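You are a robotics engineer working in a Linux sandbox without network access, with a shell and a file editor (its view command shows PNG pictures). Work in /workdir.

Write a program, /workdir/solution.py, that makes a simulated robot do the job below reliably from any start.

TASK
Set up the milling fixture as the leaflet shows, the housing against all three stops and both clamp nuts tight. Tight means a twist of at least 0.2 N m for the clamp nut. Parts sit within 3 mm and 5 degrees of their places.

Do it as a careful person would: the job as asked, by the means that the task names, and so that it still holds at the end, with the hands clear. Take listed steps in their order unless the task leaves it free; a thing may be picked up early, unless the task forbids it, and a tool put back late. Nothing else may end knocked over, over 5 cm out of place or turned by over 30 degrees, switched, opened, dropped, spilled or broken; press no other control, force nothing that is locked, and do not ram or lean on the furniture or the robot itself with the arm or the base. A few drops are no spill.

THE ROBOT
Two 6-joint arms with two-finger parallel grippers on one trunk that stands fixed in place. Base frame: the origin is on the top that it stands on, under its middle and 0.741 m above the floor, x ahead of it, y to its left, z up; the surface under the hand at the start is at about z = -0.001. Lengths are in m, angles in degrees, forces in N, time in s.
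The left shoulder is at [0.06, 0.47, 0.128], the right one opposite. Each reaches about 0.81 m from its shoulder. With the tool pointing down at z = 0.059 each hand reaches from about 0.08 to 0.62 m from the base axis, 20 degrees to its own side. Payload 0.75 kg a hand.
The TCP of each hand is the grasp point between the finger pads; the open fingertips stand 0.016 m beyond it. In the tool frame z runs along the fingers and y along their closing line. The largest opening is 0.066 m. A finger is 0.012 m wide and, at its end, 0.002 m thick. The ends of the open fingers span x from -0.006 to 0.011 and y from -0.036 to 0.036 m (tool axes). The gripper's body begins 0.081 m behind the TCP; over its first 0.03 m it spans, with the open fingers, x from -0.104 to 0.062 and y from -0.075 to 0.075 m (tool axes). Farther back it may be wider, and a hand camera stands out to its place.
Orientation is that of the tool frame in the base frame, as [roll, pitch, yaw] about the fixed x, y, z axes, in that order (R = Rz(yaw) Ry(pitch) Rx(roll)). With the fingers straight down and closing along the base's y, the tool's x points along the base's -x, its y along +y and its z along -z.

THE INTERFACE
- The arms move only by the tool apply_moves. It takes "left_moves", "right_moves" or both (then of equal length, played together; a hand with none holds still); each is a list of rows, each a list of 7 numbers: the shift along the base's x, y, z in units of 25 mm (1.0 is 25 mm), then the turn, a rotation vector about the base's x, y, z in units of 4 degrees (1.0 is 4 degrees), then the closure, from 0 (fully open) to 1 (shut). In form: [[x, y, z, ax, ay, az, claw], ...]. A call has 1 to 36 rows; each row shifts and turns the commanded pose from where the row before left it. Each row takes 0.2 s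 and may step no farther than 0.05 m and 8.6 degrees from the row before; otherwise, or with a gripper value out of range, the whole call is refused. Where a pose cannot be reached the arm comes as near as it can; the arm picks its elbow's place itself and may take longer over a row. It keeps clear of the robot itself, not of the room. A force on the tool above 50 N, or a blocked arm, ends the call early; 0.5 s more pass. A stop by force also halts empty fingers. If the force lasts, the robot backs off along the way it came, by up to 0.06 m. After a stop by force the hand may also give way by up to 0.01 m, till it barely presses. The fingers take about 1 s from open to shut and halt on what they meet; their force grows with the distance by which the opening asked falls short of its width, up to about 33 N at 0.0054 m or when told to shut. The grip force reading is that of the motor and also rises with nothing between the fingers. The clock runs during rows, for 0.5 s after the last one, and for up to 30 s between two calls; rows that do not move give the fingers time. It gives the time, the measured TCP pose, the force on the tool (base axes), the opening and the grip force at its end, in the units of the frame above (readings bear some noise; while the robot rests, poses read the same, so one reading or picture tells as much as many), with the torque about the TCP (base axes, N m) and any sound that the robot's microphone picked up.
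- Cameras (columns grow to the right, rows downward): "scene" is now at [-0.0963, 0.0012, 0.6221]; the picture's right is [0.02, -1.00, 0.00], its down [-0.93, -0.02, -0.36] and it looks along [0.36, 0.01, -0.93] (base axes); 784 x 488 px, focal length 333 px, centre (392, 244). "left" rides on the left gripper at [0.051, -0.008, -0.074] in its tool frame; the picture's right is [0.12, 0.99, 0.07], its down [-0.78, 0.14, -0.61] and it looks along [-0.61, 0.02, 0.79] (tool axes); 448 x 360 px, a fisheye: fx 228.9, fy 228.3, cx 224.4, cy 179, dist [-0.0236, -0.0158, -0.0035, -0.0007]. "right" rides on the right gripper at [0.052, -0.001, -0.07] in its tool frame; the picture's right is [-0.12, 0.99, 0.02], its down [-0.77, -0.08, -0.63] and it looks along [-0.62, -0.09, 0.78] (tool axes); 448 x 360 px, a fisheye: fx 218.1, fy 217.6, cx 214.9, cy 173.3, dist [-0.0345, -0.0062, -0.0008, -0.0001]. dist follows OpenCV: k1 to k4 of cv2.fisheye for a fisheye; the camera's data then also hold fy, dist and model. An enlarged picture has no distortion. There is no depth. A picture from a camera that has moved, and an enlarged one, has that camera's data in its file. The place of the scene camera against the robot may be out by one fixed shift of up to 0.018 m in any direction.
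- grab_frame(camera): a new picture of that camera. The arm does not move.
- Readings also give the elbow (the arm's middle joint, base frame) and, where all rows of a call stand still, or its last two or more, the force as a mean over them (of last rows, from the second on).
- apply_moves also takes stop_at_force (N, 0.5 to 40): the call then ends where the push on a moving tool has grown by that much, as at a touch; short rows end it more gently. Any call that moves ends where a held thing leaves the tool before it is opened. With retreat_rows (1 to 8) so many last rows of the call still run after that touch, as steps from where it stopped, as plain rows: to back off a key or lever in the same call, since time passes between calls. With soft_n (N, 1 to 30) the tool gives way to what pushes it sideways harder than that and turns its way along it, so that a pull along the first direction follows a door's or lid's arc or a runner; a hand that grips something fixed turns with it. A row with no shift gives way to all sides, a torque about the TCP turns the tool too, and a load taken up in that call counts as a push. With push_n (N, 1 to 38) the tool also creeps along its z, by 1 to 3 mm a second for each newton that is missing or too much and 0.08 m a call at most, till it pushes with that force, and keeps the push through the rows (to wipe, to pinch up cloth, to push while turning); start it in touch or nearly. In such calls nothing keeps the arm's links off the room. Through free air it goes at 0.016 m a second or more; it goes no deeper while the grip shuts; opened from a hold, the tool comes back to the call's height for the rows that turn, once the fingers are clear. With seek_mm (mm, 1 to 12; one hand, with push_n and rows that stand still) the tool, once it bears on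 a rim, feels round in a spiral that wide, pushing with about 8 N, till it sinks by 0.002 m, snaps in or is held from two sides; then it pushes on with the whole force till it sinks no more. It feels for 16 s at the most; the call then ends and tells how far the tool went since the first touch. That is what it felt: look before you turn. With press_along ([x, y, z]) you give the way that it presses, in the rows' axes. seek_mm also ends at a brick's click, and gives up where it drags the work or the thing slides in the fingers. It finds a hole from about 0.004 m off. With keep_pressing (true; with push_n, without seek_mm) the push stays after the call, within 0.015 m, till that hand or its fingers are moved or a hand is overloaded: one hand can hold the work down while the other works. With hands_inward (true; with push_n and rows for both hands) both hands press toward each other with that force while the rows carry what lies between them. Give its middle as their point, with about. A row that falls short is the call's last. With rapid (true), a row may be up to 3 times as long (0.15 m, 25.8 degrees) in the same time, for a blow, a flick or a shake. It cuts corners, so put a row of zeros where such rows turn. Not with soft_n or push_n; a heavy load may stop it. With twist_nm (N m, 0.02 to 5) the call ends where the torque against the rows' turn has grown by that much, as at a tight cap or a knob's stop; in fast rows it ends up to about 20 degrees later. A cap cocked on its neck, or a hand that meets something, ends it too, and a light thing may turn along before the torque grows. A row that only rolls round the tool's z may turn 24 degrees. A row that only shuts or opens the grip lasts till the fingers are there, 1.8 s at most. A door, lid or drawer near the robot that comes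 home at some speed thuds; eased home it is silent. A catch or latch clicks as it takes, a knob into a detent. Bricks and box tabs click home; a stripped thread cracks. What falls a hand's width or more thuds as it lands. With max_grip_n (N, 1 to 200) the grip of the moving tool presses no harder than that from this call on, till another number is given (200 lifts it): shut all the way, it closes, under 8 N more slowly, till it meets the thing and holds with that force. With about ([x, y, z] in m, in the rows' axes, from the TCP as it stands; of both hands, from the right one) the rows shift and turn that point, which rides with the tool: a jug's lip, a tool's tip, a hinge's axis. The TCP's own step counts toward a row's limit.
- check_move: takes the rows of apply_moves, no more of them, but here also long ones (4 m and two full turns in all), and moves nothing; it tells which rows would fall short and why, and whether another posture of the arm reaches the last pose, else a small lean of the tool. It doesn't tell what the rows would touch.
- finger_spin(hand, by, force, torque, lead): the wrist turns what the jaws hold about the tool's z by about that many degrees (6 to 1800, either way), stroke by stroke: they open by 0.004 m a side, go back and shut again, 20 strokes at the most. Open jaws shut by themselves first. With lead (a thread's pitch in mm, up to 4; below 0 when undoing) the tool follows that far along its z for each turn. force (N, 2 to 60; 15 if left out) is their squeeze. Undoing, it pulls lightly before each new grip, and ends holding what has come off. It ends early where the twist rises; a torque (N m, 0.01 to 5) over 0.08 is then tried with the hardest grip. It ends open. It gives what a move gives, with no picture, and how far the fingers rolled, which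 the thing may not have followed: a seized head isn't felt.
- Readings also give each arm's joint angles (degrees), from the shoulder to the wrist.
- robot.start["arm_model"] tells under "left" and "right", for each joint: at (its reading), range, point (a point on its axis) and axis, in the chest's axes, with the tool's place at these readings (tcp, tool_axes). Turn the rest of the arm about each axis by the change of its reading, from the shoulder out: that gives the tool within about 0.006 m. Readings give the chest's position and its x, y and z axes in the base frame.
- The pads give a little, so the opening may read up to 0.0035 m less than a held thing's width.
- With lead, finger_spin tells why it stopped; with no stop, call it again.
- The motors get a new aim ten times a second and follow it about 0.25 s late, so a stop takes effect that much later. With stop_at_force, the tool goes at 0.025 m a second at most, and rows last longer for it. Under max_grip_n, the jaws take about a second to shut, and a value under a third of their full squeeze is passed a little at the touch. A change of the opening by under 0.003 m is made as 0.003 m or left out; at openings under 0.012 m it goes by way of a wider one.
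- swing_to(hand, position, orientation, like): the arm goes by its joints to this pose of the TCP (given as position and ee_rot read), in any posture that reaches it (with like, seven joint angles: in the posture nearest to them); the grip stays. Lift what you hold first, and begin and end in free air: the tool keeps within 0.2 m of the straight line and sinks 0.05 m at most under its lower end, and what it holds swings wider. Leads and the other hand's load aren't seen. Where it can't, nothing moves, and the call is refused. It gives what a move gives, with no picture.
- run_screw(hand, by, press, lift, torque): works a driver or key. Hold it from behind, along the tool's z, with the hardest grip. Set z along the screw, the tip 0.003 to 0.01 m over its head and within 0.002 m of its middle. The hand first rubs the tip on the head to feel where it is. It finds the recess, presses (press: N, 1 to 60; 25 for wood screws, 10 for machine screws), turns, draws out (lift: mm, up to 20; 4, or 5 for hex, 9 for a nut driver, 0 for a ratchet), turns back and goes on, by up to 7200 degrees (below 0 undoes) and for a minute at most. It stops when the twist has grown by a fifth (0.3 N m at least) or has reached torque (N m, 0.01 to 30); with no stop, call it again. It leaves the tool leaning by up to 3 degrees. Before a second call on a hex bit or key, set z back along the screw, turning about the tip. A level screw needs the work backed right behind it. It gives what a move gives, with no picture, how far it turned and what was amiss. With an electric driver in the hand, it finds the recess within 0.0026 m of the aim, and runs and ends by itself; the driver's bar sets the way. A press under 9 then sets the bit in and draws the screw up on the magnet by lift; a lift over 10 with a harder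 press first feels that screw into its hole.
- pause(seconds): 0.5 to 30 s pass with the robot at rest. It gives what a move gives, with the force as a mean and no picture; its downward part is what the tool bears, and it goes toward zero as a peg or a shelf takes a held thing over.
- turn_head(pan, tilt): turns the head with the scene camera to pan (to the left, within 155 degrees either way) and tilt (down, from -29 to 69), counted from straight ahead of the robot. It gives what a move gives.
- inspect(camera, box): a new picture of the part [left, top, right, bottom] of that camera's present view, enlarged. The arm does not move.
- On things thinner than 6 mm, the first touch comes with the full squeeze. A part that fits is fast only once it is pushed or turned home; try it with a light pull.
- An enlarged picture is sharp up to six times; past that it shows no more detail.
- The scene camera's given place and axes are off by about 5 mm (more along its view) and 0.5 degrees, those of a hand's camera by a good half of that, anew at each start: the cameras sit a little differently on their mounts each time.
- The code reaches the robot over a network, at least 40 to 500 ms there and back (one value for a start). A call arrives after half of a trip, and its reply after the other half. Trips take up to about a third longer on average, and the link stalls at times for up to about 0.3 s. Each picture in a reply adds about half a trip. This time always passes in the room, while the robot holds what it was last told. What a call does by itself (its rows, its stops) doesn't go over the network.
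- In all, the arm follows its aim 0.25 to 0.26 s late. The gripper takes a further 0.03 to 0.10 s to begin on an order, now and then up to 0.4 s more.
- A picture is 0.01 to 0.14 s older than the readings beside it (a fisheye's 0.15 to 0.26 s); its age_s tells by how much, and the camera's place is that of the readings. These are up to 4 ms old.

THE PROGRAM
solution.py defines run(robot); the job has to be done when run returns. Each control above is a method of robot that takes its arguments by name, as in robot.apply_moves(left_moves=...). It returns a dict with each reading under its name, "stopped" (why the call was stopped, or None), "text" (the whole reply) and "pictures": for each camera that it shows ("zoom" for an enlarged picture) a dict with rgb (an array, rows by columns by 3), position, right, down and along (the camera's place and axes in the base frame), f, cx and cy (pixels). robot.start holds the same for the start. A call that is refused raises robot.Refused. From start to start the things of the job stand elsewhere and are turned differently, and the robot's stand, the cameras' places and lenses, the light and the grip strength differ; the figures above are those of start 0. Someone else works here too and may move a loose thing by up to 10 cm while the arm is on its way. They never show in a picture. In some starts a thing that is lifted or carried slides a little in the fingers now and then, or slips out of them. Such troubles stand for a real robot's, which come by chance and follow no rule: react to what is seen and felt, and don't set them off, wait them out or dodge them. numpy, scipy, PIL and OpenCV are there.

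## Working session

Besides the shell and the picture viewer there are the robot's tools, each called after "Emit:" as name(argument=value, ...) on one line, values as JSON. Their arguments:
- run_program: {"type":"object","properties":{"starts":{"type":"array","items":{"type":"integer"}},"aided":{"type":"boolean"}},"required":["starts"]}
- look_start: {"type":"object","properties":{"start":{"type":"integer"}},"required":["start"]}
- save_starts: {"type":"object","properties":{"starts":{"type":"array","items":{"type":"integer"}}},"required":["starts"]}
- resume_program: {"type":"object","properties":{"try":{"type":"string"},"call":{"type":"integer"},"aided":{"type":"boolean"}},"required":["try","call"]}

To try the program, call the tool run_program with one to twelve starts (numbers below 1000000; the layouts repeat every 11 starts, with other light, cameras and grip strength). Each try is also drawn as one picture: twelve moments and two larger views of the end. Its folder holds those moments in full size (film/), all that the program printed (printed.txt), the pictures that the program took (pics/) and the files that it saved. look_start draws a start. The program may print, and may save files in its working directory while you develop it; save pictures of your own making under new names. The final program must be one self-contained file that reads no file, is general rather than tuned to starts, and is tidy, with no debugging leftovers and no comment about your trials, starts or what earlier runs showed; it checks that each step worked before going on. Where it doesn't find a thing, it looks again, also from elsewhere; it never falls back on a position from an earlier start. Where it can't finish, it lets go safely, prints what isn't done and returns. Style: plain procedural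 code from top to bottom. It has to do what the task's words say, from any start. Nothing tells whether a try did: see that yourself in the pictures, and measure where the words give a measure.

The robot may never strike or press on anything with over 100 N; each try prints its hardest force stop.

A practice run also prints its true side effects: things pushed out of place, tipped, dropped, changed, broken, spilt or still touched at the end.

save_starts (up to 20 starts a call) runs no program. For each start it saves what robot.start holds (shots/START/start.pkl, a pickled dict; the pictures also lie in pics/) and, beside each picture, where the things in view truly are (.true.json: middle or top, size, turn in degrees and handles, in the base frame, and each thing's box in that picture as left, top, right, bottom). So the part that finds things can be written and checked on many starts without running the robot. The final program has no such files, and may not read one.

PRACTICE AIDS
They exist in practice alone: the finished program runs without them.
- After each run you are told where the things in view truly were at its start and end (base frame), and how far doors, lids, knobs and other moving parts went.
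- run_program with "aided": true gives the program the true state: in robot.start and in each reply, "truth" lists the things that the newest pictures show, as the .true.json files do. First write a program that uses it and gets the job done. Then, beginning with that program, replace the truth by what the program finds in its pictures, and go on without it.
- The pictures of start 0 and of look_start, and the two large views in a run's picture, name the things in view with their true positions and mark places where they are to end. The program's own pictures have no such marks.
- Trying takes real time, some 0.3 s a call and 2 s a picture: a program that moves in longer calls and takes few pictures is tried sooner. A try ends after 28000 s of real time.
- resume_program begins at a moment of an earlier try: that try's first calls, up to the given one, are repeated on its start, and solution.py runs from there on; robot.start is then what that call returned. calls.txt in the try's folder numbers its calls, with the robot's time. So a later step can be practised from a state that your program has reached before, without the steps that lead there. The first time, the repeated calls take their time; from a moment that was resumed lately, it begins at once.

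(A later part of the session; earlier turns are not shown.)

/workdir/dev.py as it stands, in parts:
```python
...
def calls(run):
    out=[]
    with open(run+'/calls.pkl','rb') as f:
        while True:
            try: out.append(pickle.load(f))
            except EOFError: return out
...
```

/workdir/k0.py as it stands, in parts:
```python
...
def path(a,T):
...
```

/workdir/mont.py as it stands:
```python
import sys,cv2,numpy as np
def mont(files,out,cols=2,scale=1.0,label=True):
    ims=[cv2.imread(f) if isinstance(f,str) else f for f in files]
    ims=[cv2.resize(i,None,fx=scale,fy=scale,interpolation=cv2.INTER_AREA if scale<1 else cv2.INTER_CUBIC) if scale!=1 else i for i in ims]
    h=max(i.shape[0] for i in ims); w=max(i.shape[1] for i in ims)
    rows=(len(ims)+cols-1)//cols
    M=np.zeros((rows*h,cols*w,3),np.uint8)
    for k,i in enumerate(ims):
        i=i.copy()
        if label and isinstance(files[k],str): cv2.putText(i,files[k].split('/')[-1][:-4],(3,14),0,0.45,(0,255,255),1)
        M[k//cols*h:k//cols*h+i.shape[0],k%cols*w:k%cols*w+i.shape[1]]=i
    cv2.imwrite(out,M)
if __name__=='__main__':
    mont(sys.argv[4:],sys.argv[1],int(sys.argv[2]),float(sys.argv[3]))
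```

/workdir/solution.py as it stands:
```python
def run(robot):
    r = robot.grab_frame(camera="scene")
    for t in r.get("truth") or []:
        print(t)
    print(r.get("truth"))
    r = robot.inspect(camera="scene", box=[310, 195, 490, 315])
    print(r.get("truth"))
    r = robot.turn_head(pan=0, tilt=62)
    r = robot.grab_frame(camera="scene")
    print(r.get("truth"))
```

Emit:
resume_program(try="060_start86", call=947, aided=true)

```text
start 86: the program ran to its end; ended at 1150 s after 4 calls; force stops 0; side effects: none; picture: runs/061_start86/film.png
truly, at the start (base frame, m): fixture plate middle [0.145, -0.011, 0.034], turned -82.0 degrees; rest pad middle [0.306, -0.136, 0.013], turned -110.0 degrees; rest pad middle [0.066, 0.305, 0.013], turned -172.0 degrees; rest pad middle [0.219, 0.295, 0.013], turned -59.0 degrees; stop pin middle [0.078, 0.213, 0.019], turned 15.0 degrees; stop pin middle [0.194, 0.256, 0.019], turned -73.0 degrees; stop pin middle [0.072, 0.259, 0.019], turned 145.0 degrees; heel post middle [0.169, 0.217, 0.027], turned -9.0 degrees; heel post middle [0.31, -0.182, 0.027], turned 5.0 degrees; setting block middle [0.316, -0.247, 0.02], turned 95.0 degrees; bearing housing middle [0.199, -0.308, 0.008], turned -72.0 degrees; strap clamp middle [0.1, -0.275, 0.0], turned -60.0 degrees; strap clamp middle [0.0, -0.312, 0.0], turned -72.0 degrees; clamp nut middle [-0.074, 0.098, 0.002], turned -72.0 degrees; clamp nut middle [0.065, 0.137, 0.002], turned -125.0 degrees; leaflet middle [0.451, -0.016, 0.136], turned -85.0 degrees
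truly, at the end (base frame, m): fixture plate middle [0.145, -0.011, 0.034], turned -82.0 degrees; rest pad middle [0.151, -0.045, 0.014], turned -117.0 degrees; rest pad middle [0.124, 0.021, 0.014], turned 136.0 degrees; rest pad middle [0.157, 0.026, 0.014], turned -21.0 degrees; stop pin middle [0.185, -0.037, 0.021], turned 67.0 degrees; stop pin middle [0.176, 0.025, 0.021], turned 12.0 degrees; stop pin middle [0.118, 0.041, 0.021], turned 155.0 degrees; heel post middle [0.13, 0.097, 0.028], turned -27.0 degrees; heel post middle [0.161, -0.119, 0.028], turned 60.0 degrees; setting block middle [0.112, -0.092, 0.022], turned -82.0 degrees; bearing housing middle [0.146, -0.01, 0.04], turned -82.0 degrees; strap clamp middle [0.135, 0.064, 0.059], turned -82.0 degrees; strap clamp middle [0.156, -0.087, 0.059], turned 98.0 degrees; clamp nut middle [0.156, -0.086, 0.072], turned -64.0 degrees; clamp nut middle [0.135, 0.064, 0.072], turned 117.0 degrees; stop block middle [0.19, 0.26, 0.004], turned -122.0 degrees
026, 0.014], 'yaw': 117.0, 'tilt': 0, 'foot_top_z': [0.065, 0.079]}, {'name': 'stop block', 'centre': [0.19, 0.26, 0.004], 'size': [0.148, 0.043, 0.018], 'yaw': -122.0, 'tilt': 0, 'foot_top_z': [-0.005, 0.013]}]
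[{'name': 'fixture plate', 'centre': [0.145, -0.011, 0.034], 'size': [0.259, 0.129, 0.079], 'yaw': -82.0, 'tilt': 0, 'foot_top_z': [-0.005, 0.073]}, {'name': 'rest pad', 'centre': [0.151, -0.045, 0.014], 'size': [0.015, 0.015, 0.023], 'yaw': -117.0, 'tilt': 0, 'foot_top_z': [0.003, 0.026]}, {'name': 'rest pad', 'centre': [0.124, 0.021, 0.014], 'size': [0.015, 0.015, 0.023], 'yaw': 136.0, 'tilt': 0, 'foot_top_z': [0.003, 0.026]}, {'name': 'rest pad', 'centre': [0.157, 0.026, 0.014], 'size': [0.015, 0.015, 0.023], 'yaw': -21.0, 'tilt': 0, 'foot_top_z': [0.003, 0.026]}, {'name': 'stop pin', 'centre': [0.185, -0.037, 0.021], 'size': [0.018, 0.018, 0.036], 'yaw': 67.0, 'tilt': 0, 'foot_top_z': [0.003, 0.039]}, {'name': 'stop pin', 'centre': [0.176, 0.025, 0.021], 'size': [0.018, 0.018, 0.036], 'yaw': 12.0, 'tilt': 0, 'foot_top_z': [0.003, 0.039]}, {'name': 'stop pin', 'centre': [0.118, 0.041, 0.021], 'size': [0.018, 0.018, 0.036], 'yaw': 155.0, 'tilt': 1, 'foot_top_z': [0.003, 0.039]}, {'name': 'heel post', 'centre': [0.13, 0.097, 0.028], 'size': [0.015, 0.015, 0.051], 'yaw': -27.0, 'tilt': 0, 'foot_top_z': [0.003, 0.054]}, {'name': 'heel post', 'centre': [0.161, -0.119, 0.028], 'size': [0.015, 0.015, 0.051], 'yaw': 60.0, 'tilt': 0, 'foot_top_z': [0.003, 0.054]}, {'name': 'setting block', 'centre': [0.112, -0.092, 0.022], 'size': [0.037, 0.02, 0.038], 'yaw': -82.0, 'tilt': 0, 'foot_top_z': [0.003, 0.041]}, {'name': 'bearing housing', 'centre': [0.146, -0.01, 0.04], 'size': [0.092, 0.052, 0.028], 'yaw': -82.0, 'tilt': 0, 'foot_top_z': [0.026, 0.054]}, {'name': 'strap clamp', 'centre': [0.135, 0.064, 0.059], 'size': [0.084, 0.022, 0.011], 'yaw': -82.0, 'tilt': 0, 'foot_top_z': [0.053, 0.065]}, {'name': 'strap clamp', 'centre': [0.156, -0.087, 0.059], 'size': [0.084, 0.022, 0.011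], 'yaw': 98.0, 'tilt': 0, 'foot_top_z': [0.053, 0.065]}, {'name': 'clamp nut', 'centre': [0.156, -0.086, 0.072], 'size': [0.026, 0.026, 0.014], 'yaw': -64.0, 'tilt': 0, 'foot_top_z': [0.065, 0.079]}, {'name': 'clamp nut', 'centre': [0.135, 0.064, 0.072], 'size': [0.026, 0.026, 0.014], 'yaw': 117.0, 'tilt': 0, 'foot_top_z': [0.065, 0.079]}, {'name': 'stop block', 'centre': [0.19, 0.26, 0.004], 'size': [0.148, 0.043, 0.018], 'yaw': -122.0, 'tilt': 0, 'foot_top_z': [-0.005, 0.013]}]
```

```bash
cd /workdir && ls -t runs | head -3
```

```text
061_start86
060_start90
060_start82
```

```bash
cd /workdir && cp final_060.py solution.py && cmp solution.py runs/060_start86/solution.py && echo restored; python3 - <<'E'
import glob,os,subprocess
files=[]
for d in sorted(glob.glob('runs/060_start*')):
    L=[l.split() for l in open(d+'/calls.txt') if l.strip() and l.split()[0].isdigit()]
    Z=sorted(glob.glob(d+'/pics/*_zoom.png'),key=lambda p:int(os.path.basename(p).split('_')[0]))
    ins=[i for i,l in enumerate(L) if l[3]=='inspect']
    print(d,len(Z),len(ins))
    m=dict(zip(ins,Z))
    n=0;first=True
    for i,l in enumerate(L):
        if l[3]=='inspect': n+=1
        else:
            if n>=8:
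                if not first:
                    s=i-n
                    prev=[j for j in ins if j<s][-6:]
                    print('  ',L[s][0],L[s][1],' '.join(x[3][:4] for x in L[s-22:s]))
                    files.append([m[j] for j in prev])
                first=False
            n=0
for k in range(0,len(files),4):
    subprocess.run(['python3','mont.py',f'v/r{k//4}.png','6','0.55']+sum(files[k:k+4],[]))
print(len(files))
E
```

```text
restored
runs/060_start81 191 191
   747 835.0 chec chec chec chec chec chec chec chec chec chec chec chec chec chec chec chec chec appl appl insp appl appl
runs/060_start82 226 226
   226 300.1 appl appl insp insp appl appl chec chec appl appl insp appl insp appl appl appl appl insp appl appl appl appl
   497 674.3 appl appl appl appl appl appl appl appl appl appl appl appl appl insp insp chec chec appl appl insp appl appl
   682 926.4 appl appl insp appl appl appl appl insp insp appl insp insp appl appl appl appl appl appl appl appl appl appl
runs/060_start83 217 217
   135 171.8 appl appl insp insp chec chec appl appl insp appl insp appl appl appl appl appl appl insp appl appl appl appl
   351 472.1 appl appl appl insp insp appl appl chec chec appl appl insp appl insp appl appl appl appl appl appl appl appl
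runs/060_start84 200 200
   468 504.1 insp appl appl appl appl appl appl appl appl appl appl appl appl insp insp chec chec appl appl insp appl appl
   545 599.2 insp chec chec chec chec chec chec chec chec chec chec chec chec chec chec chec appl appl insp appl appl appl
runs/060_start85 174 174
runs/060_start86 188 188
   505 540.6 chec chec chec chec chec chec chec chec chec chec chec chec chec chec chec chec chec chec chec appl appl appl
runs/060_start87 176 176
runs/060_start88 176 176
runs/060_start89 189 189
   576 634.3 chec chec chec chec chec chec chec chec chec chec chec chec chec chec chec chec chec appl appl insp appl appl
runs/060_start90 233 233
   137 176.2 insp insp chec chec appl appl insp appl insp appl appl appl appl appl appl insp appl appl appl appl appl appl
   235 360.7 insp insp chec chec appl appl insp appl insp appl appl appl appl appl appl insp appl appl appl appl appl appl
   447 658.5 appl insp insp appl appl chec chec appl appl insp appl insp appl appl appl appl appl insp appl appl appl appl
runs/060_start91 176 176
13
```

View /workdir/v/r0.png

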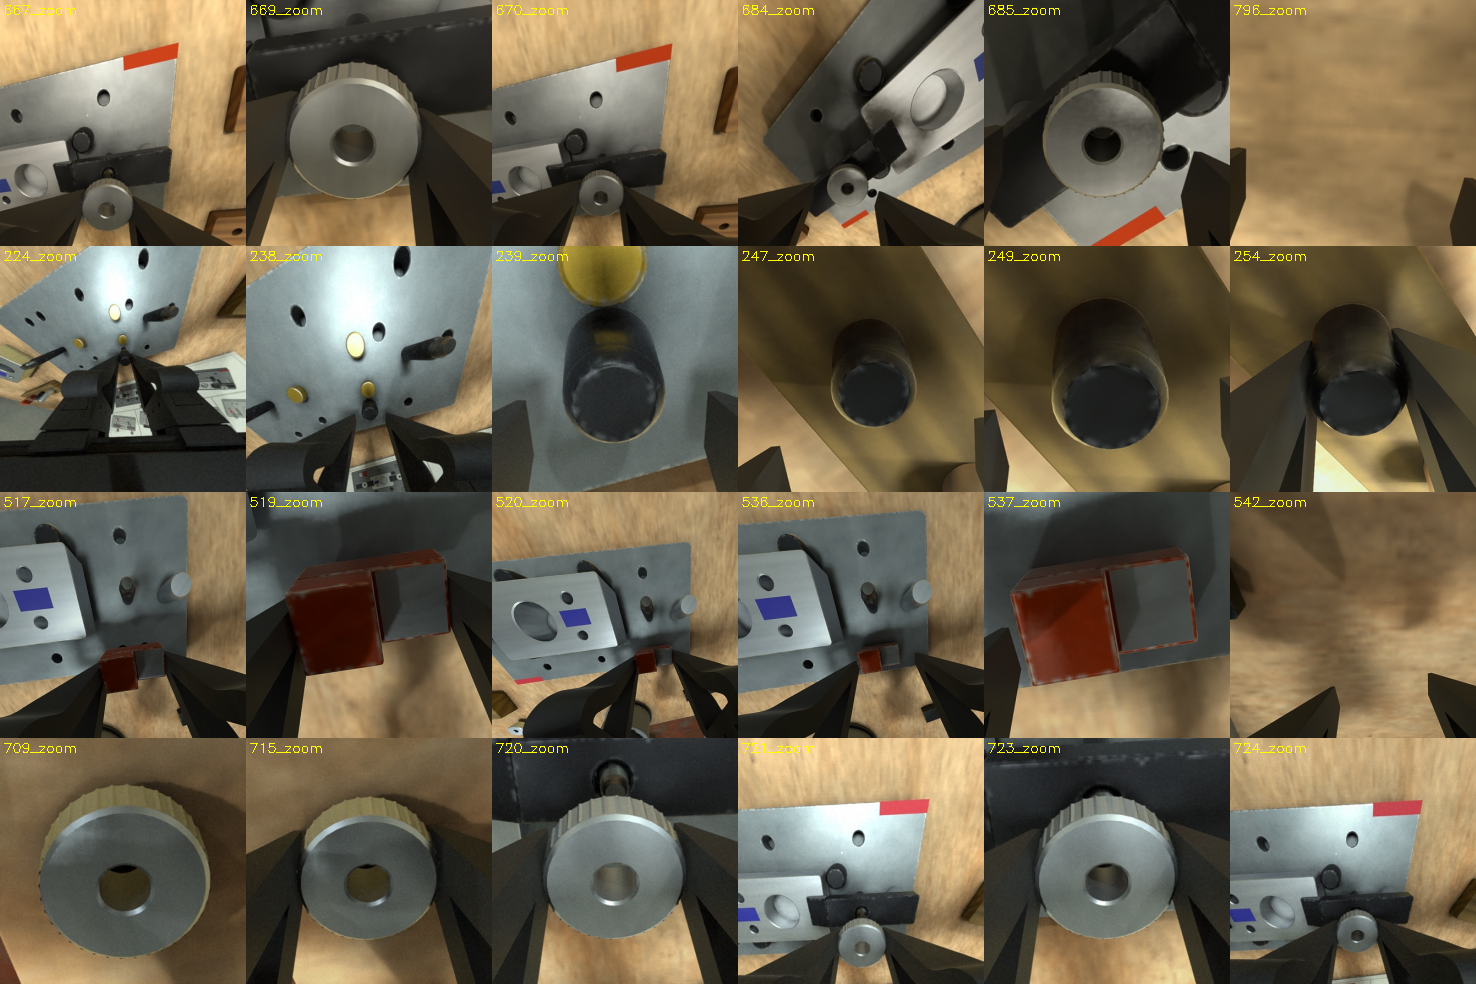

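View /workdir/v/r1.png

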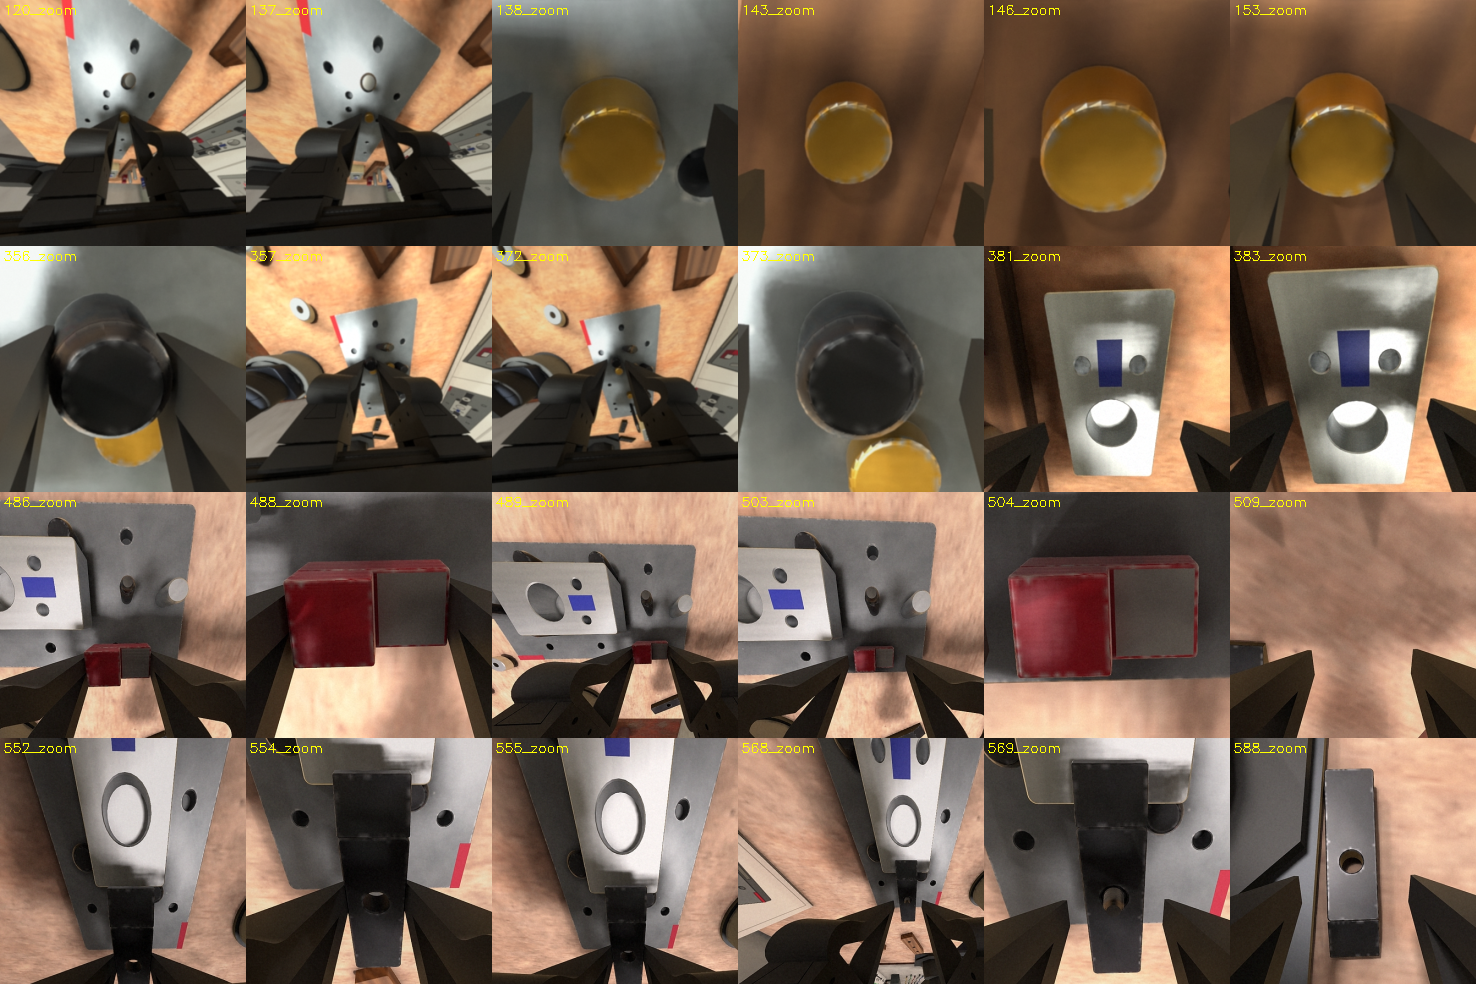

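View /workdir/v/r2.png

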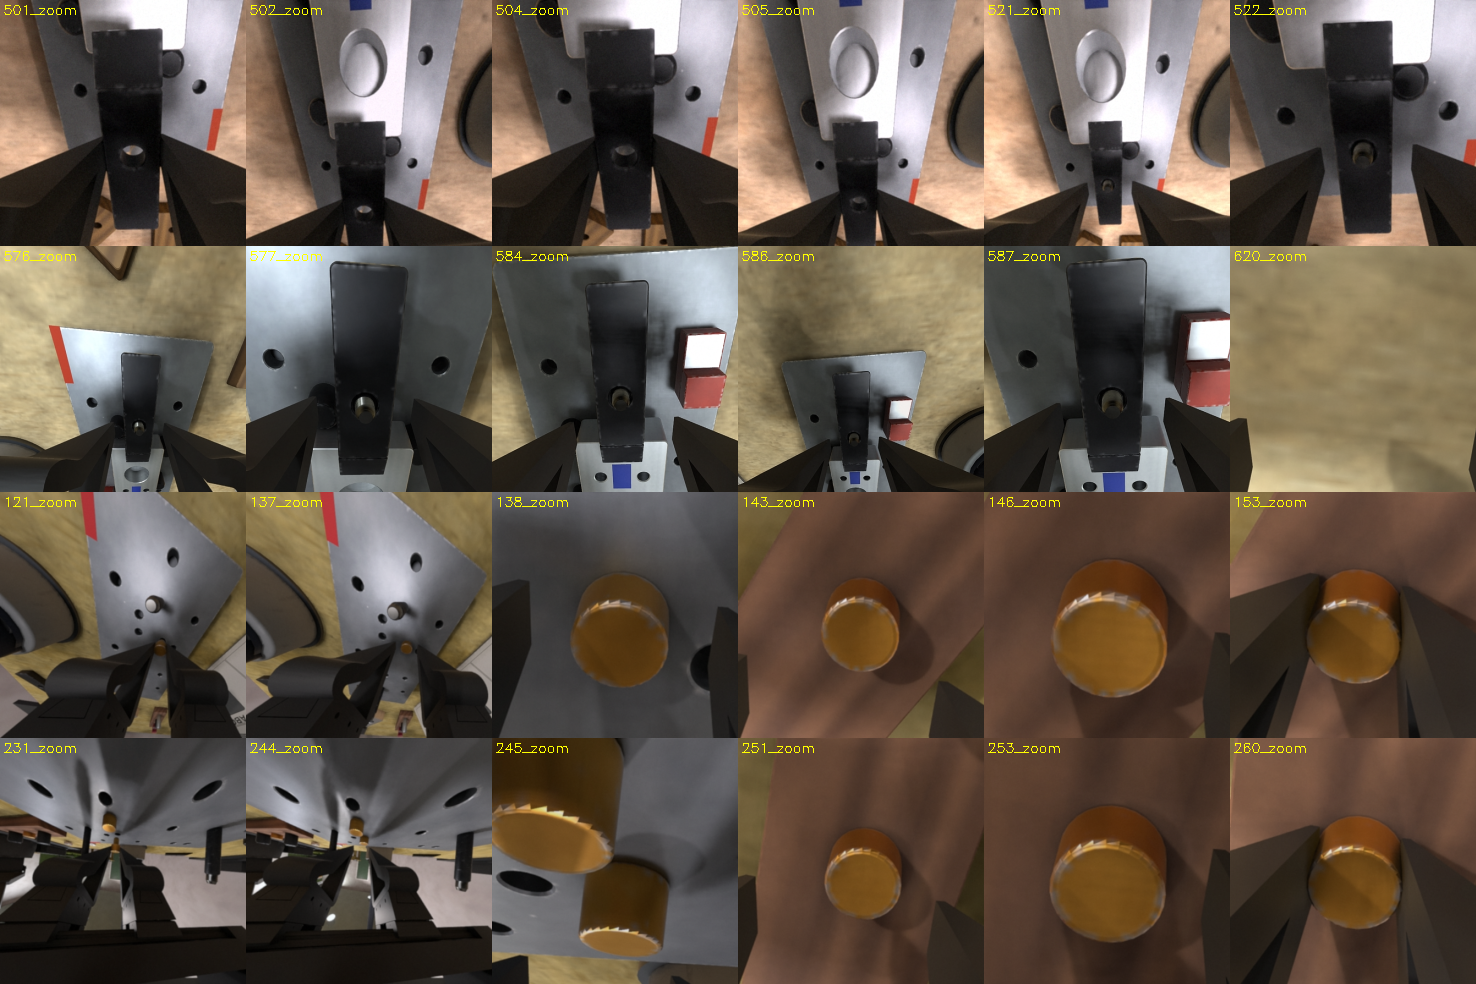

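View /workdir/v/r3.png

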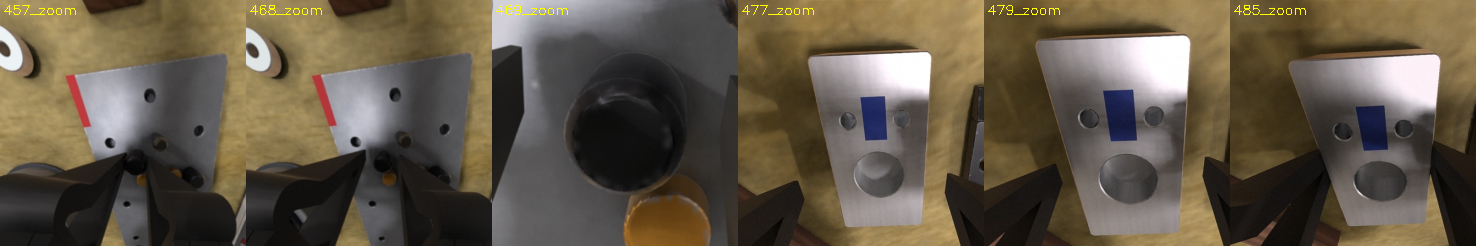

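```bash
cd /workdir && python3 - <<'E'
import glob,os,subprocess
files=[]
for s,c in ((82,226),(82,682),(83,135),(83,351),(90,137),(90,235),(90,447)):
    d=f'runs/060_start{s}'
    L=[l.split() for l in open(d+'/calls.txt') if l.strip() and l.split()[0].isdigit()]
    Z=sorted(glob.glob(d+'/pics/*_zoom.png'),key=lambda p:int(os.path.basename(p).split('_')[0]))
    ins=[int(l[0]) for l in L if l[3]=='inspect']
    k=ins.index(c)
    files+=[Z[k-1],Z[k]]+Z[k+10:k+14]
subprocess.run(['python3','mont.py','v/a.png','6','0.45']+files)
E
python3 -m py_compile solution.py && cmp solution.py final_060.py && echo final-in-place; grep -n "open(\|truth\|pickle\|imwrite\|\.save" solution.py; grep -n "def tighten" -A48 solution.py
```

```text
final-in-place
1790:def tighten(job, nut, carry):
1791-    """Run the nut down, in short bites once it bears, till it has stood the twist several times. Tells whether that is over."""
1792-    def gained():
1793-        return np.array(twists) - min(np.median(twists[:9]), .12)
1794-
1795-    arm, seat = carry["arm"], seat_pose(job, carry["seat"])
1796-    twists, tight = job["twists"].setdefault(carry["seat"], [0.0]), False
1797-    for _ in range(30):
1798-        height = -min(NUT_TRAVEL, PITCH * (.4 + len(twists) / 8.4)) * job["scale"]
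1799-        if tight or len(twists) > 120 or not grip_anew(job, carry, height):
1800-            break
1801-        goals = stroke_from_here(job, carry, held_height(arm, seat))
1802-        while goals and not tight:
1803-            count = 1 if gained()[-2:].max() > TIGHT / 2 else 3
1804-            free = move(arm, goals[:count], touching=True, twist_nm=MOST_TWIST)
1805-            stalled = "torque grew" in (arm["reply"]["stopped"] or "")
1806-            twists.append(MOST_TWIST if stalled else arm["reply"][arm["side"] + "_torque"][2])
1807-            tight = (gained() > TIGHT).sum() >= 5 or (gained()[-2:] > 2 * TIGHT).all()
1808-            astray = norm((tool_pose(arm) @ inv(arm["grip"]) - seat)[:2, 3])
1809-            goals = goals[count:] if free and astray < (2.5 if gained()[-1] > TIGHT / 2 else 4) else []
1810-    let_go(job, arm, "nut")
1811-    nut["pose"] = shifted(seat, UP * height)
1812-    if len(twists) > 120:
1813-        print("Not done: the fingers slip on a nut before its twist is surely reached.")
1814-    return tight or len(twists) > 120
1815-
1816-
1817-# ---------------------------------------------------------------- the job
1818-
1819-def measure_robot(job, pan, tilt):
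1820-    """Find the plate from the head and measure both arms against it. Tells whether that worked."""
1821-    job["robot"].turn_head(pan=pan, tilt=tilt)
1822-    job["lens"] = job["robot"].grab_frame(camera="scene")["pictures"]["scene"]
1823-    job["camera"] = given_camera(job["lens"])
1824-    view = scene_view(job, box_corners((20, -290, 14), (380, 290, 14)) + [0, 8 * pan, 0])
1825-    seen = sight_plate(view, pose((200, 8 * pan, 14), rot_z(-90)), 1, (290, 180), 180)
1826-    if not seen:
1827-        return False
1828-    job["first plate"], job["sight"] = view["pose"] @ inv(seen[0]), (seen[0], sight_weight(seen[1]))
1829-    for arm in job["arms"]:
1830-        arm["sights"] = []
1831-    job.pop("fit", None)
1832-    misfit = adjust(job)
1833-    job["grey"] = plate_grey(job, dict(view, pose=job["camera"]))
1834-    job["arms"][1]["wall"] = find_wall(job)
1835-    find_leaflet(job)
1836-    for arm in job["arms"]:
1837-        for sight in CALIBRATION_VIEWS:
1838-            look_at_plate(job, arm, *sight)
```

View /workdir/v/a.png

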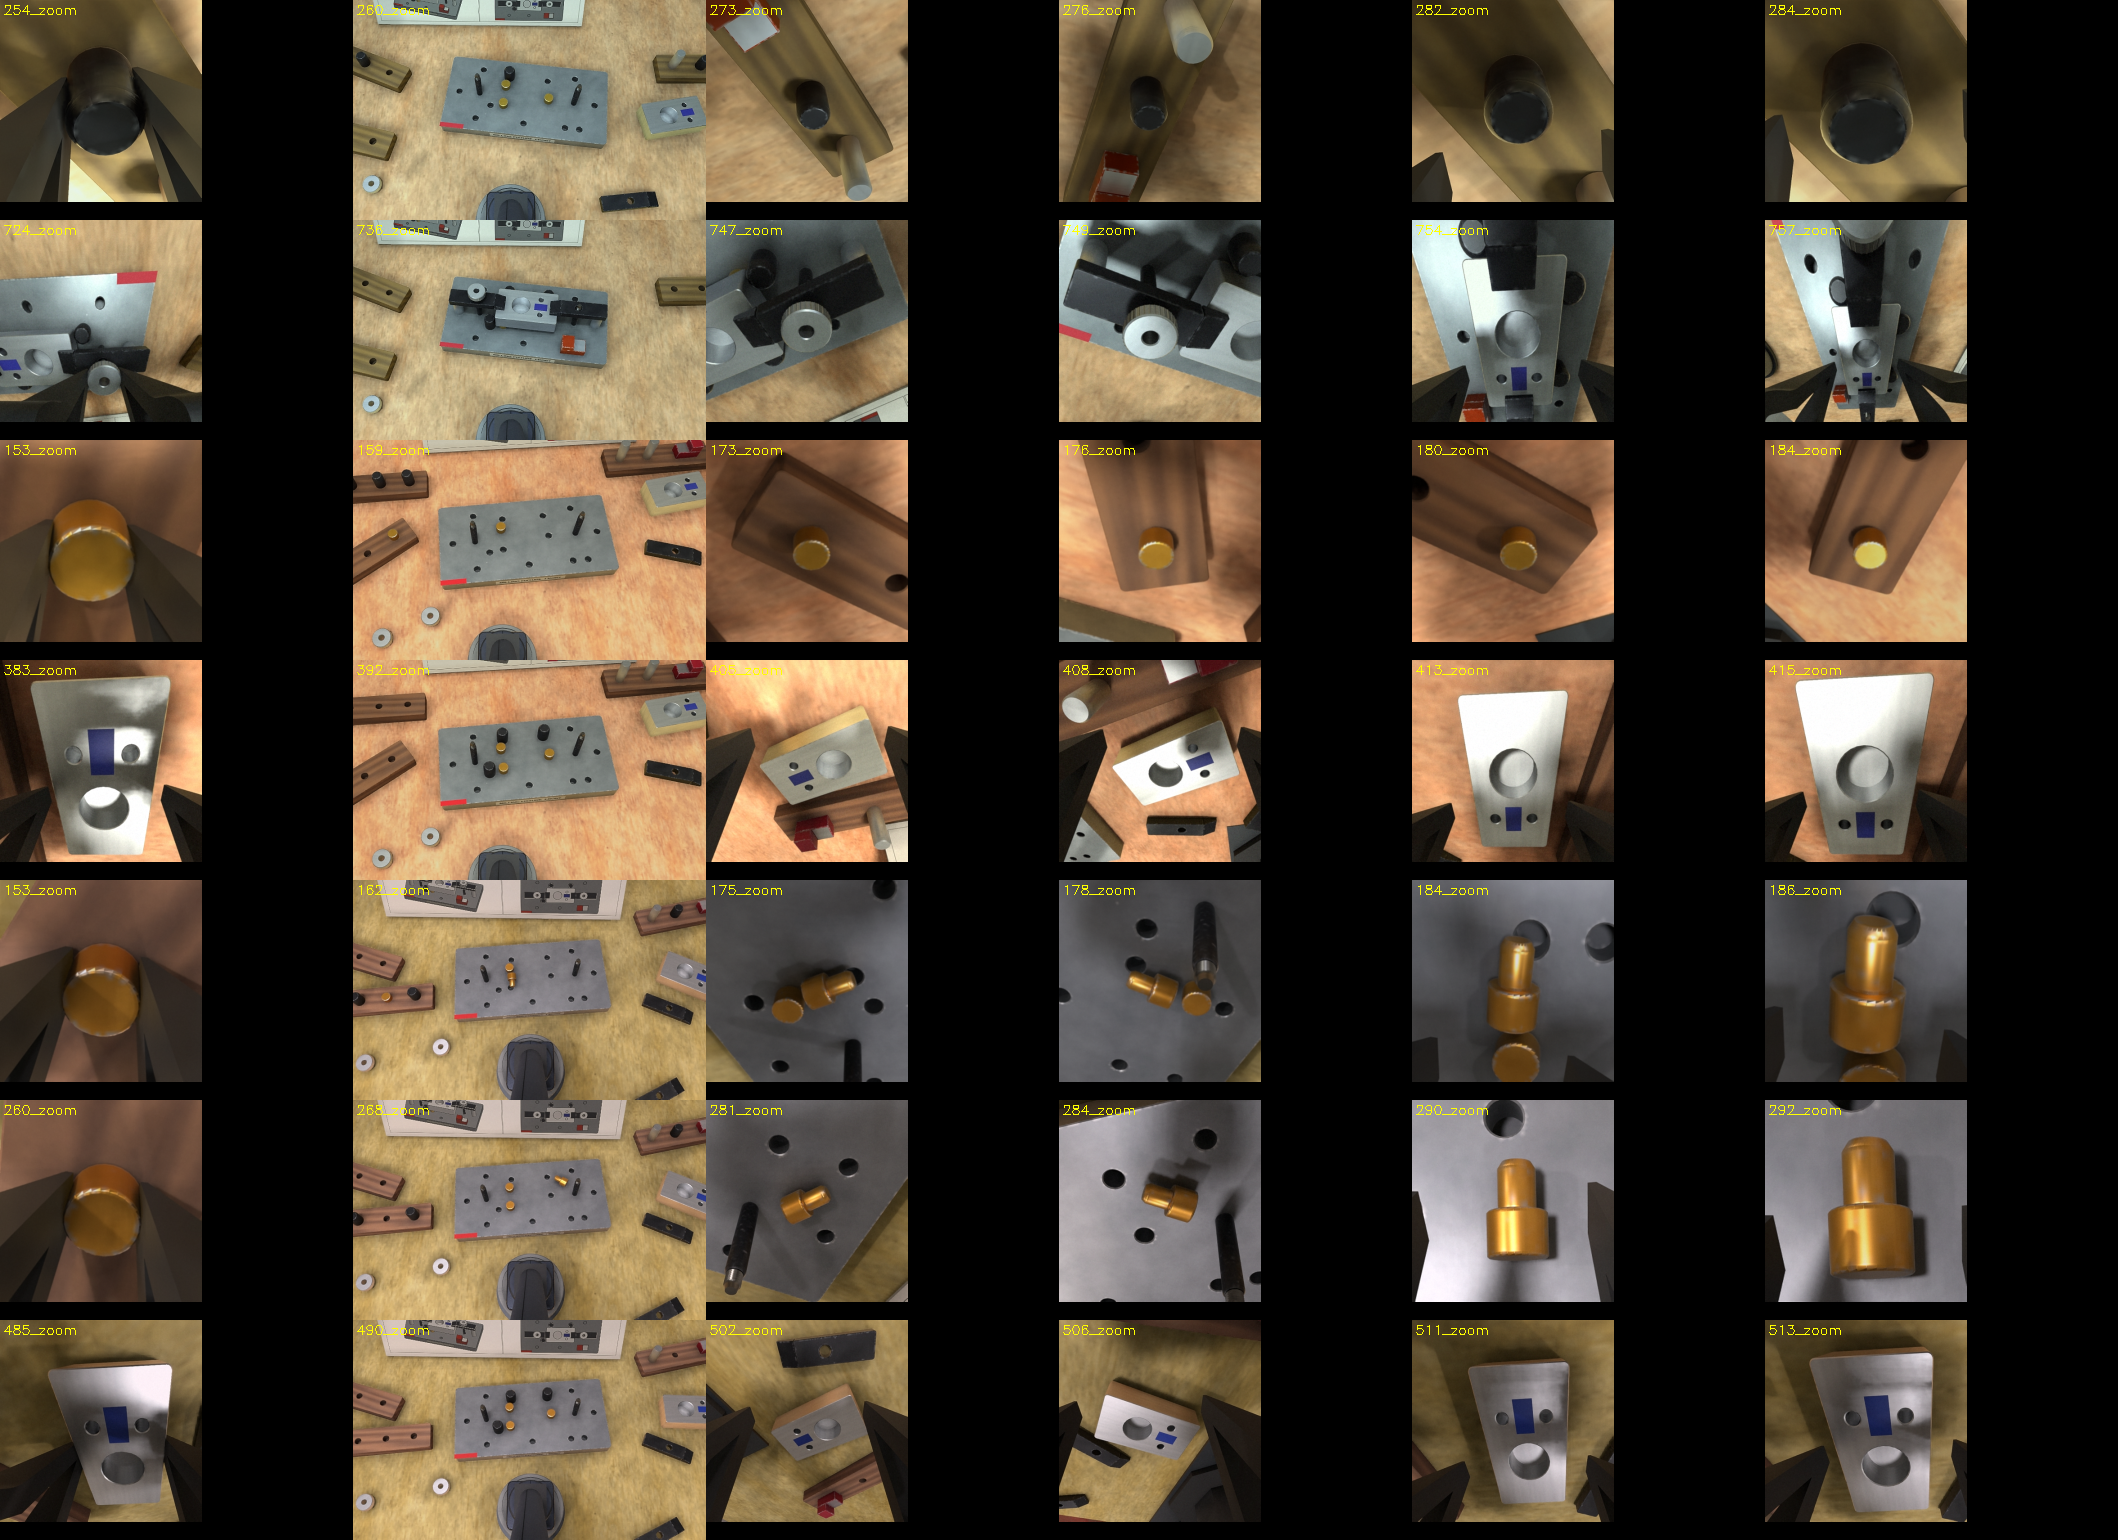

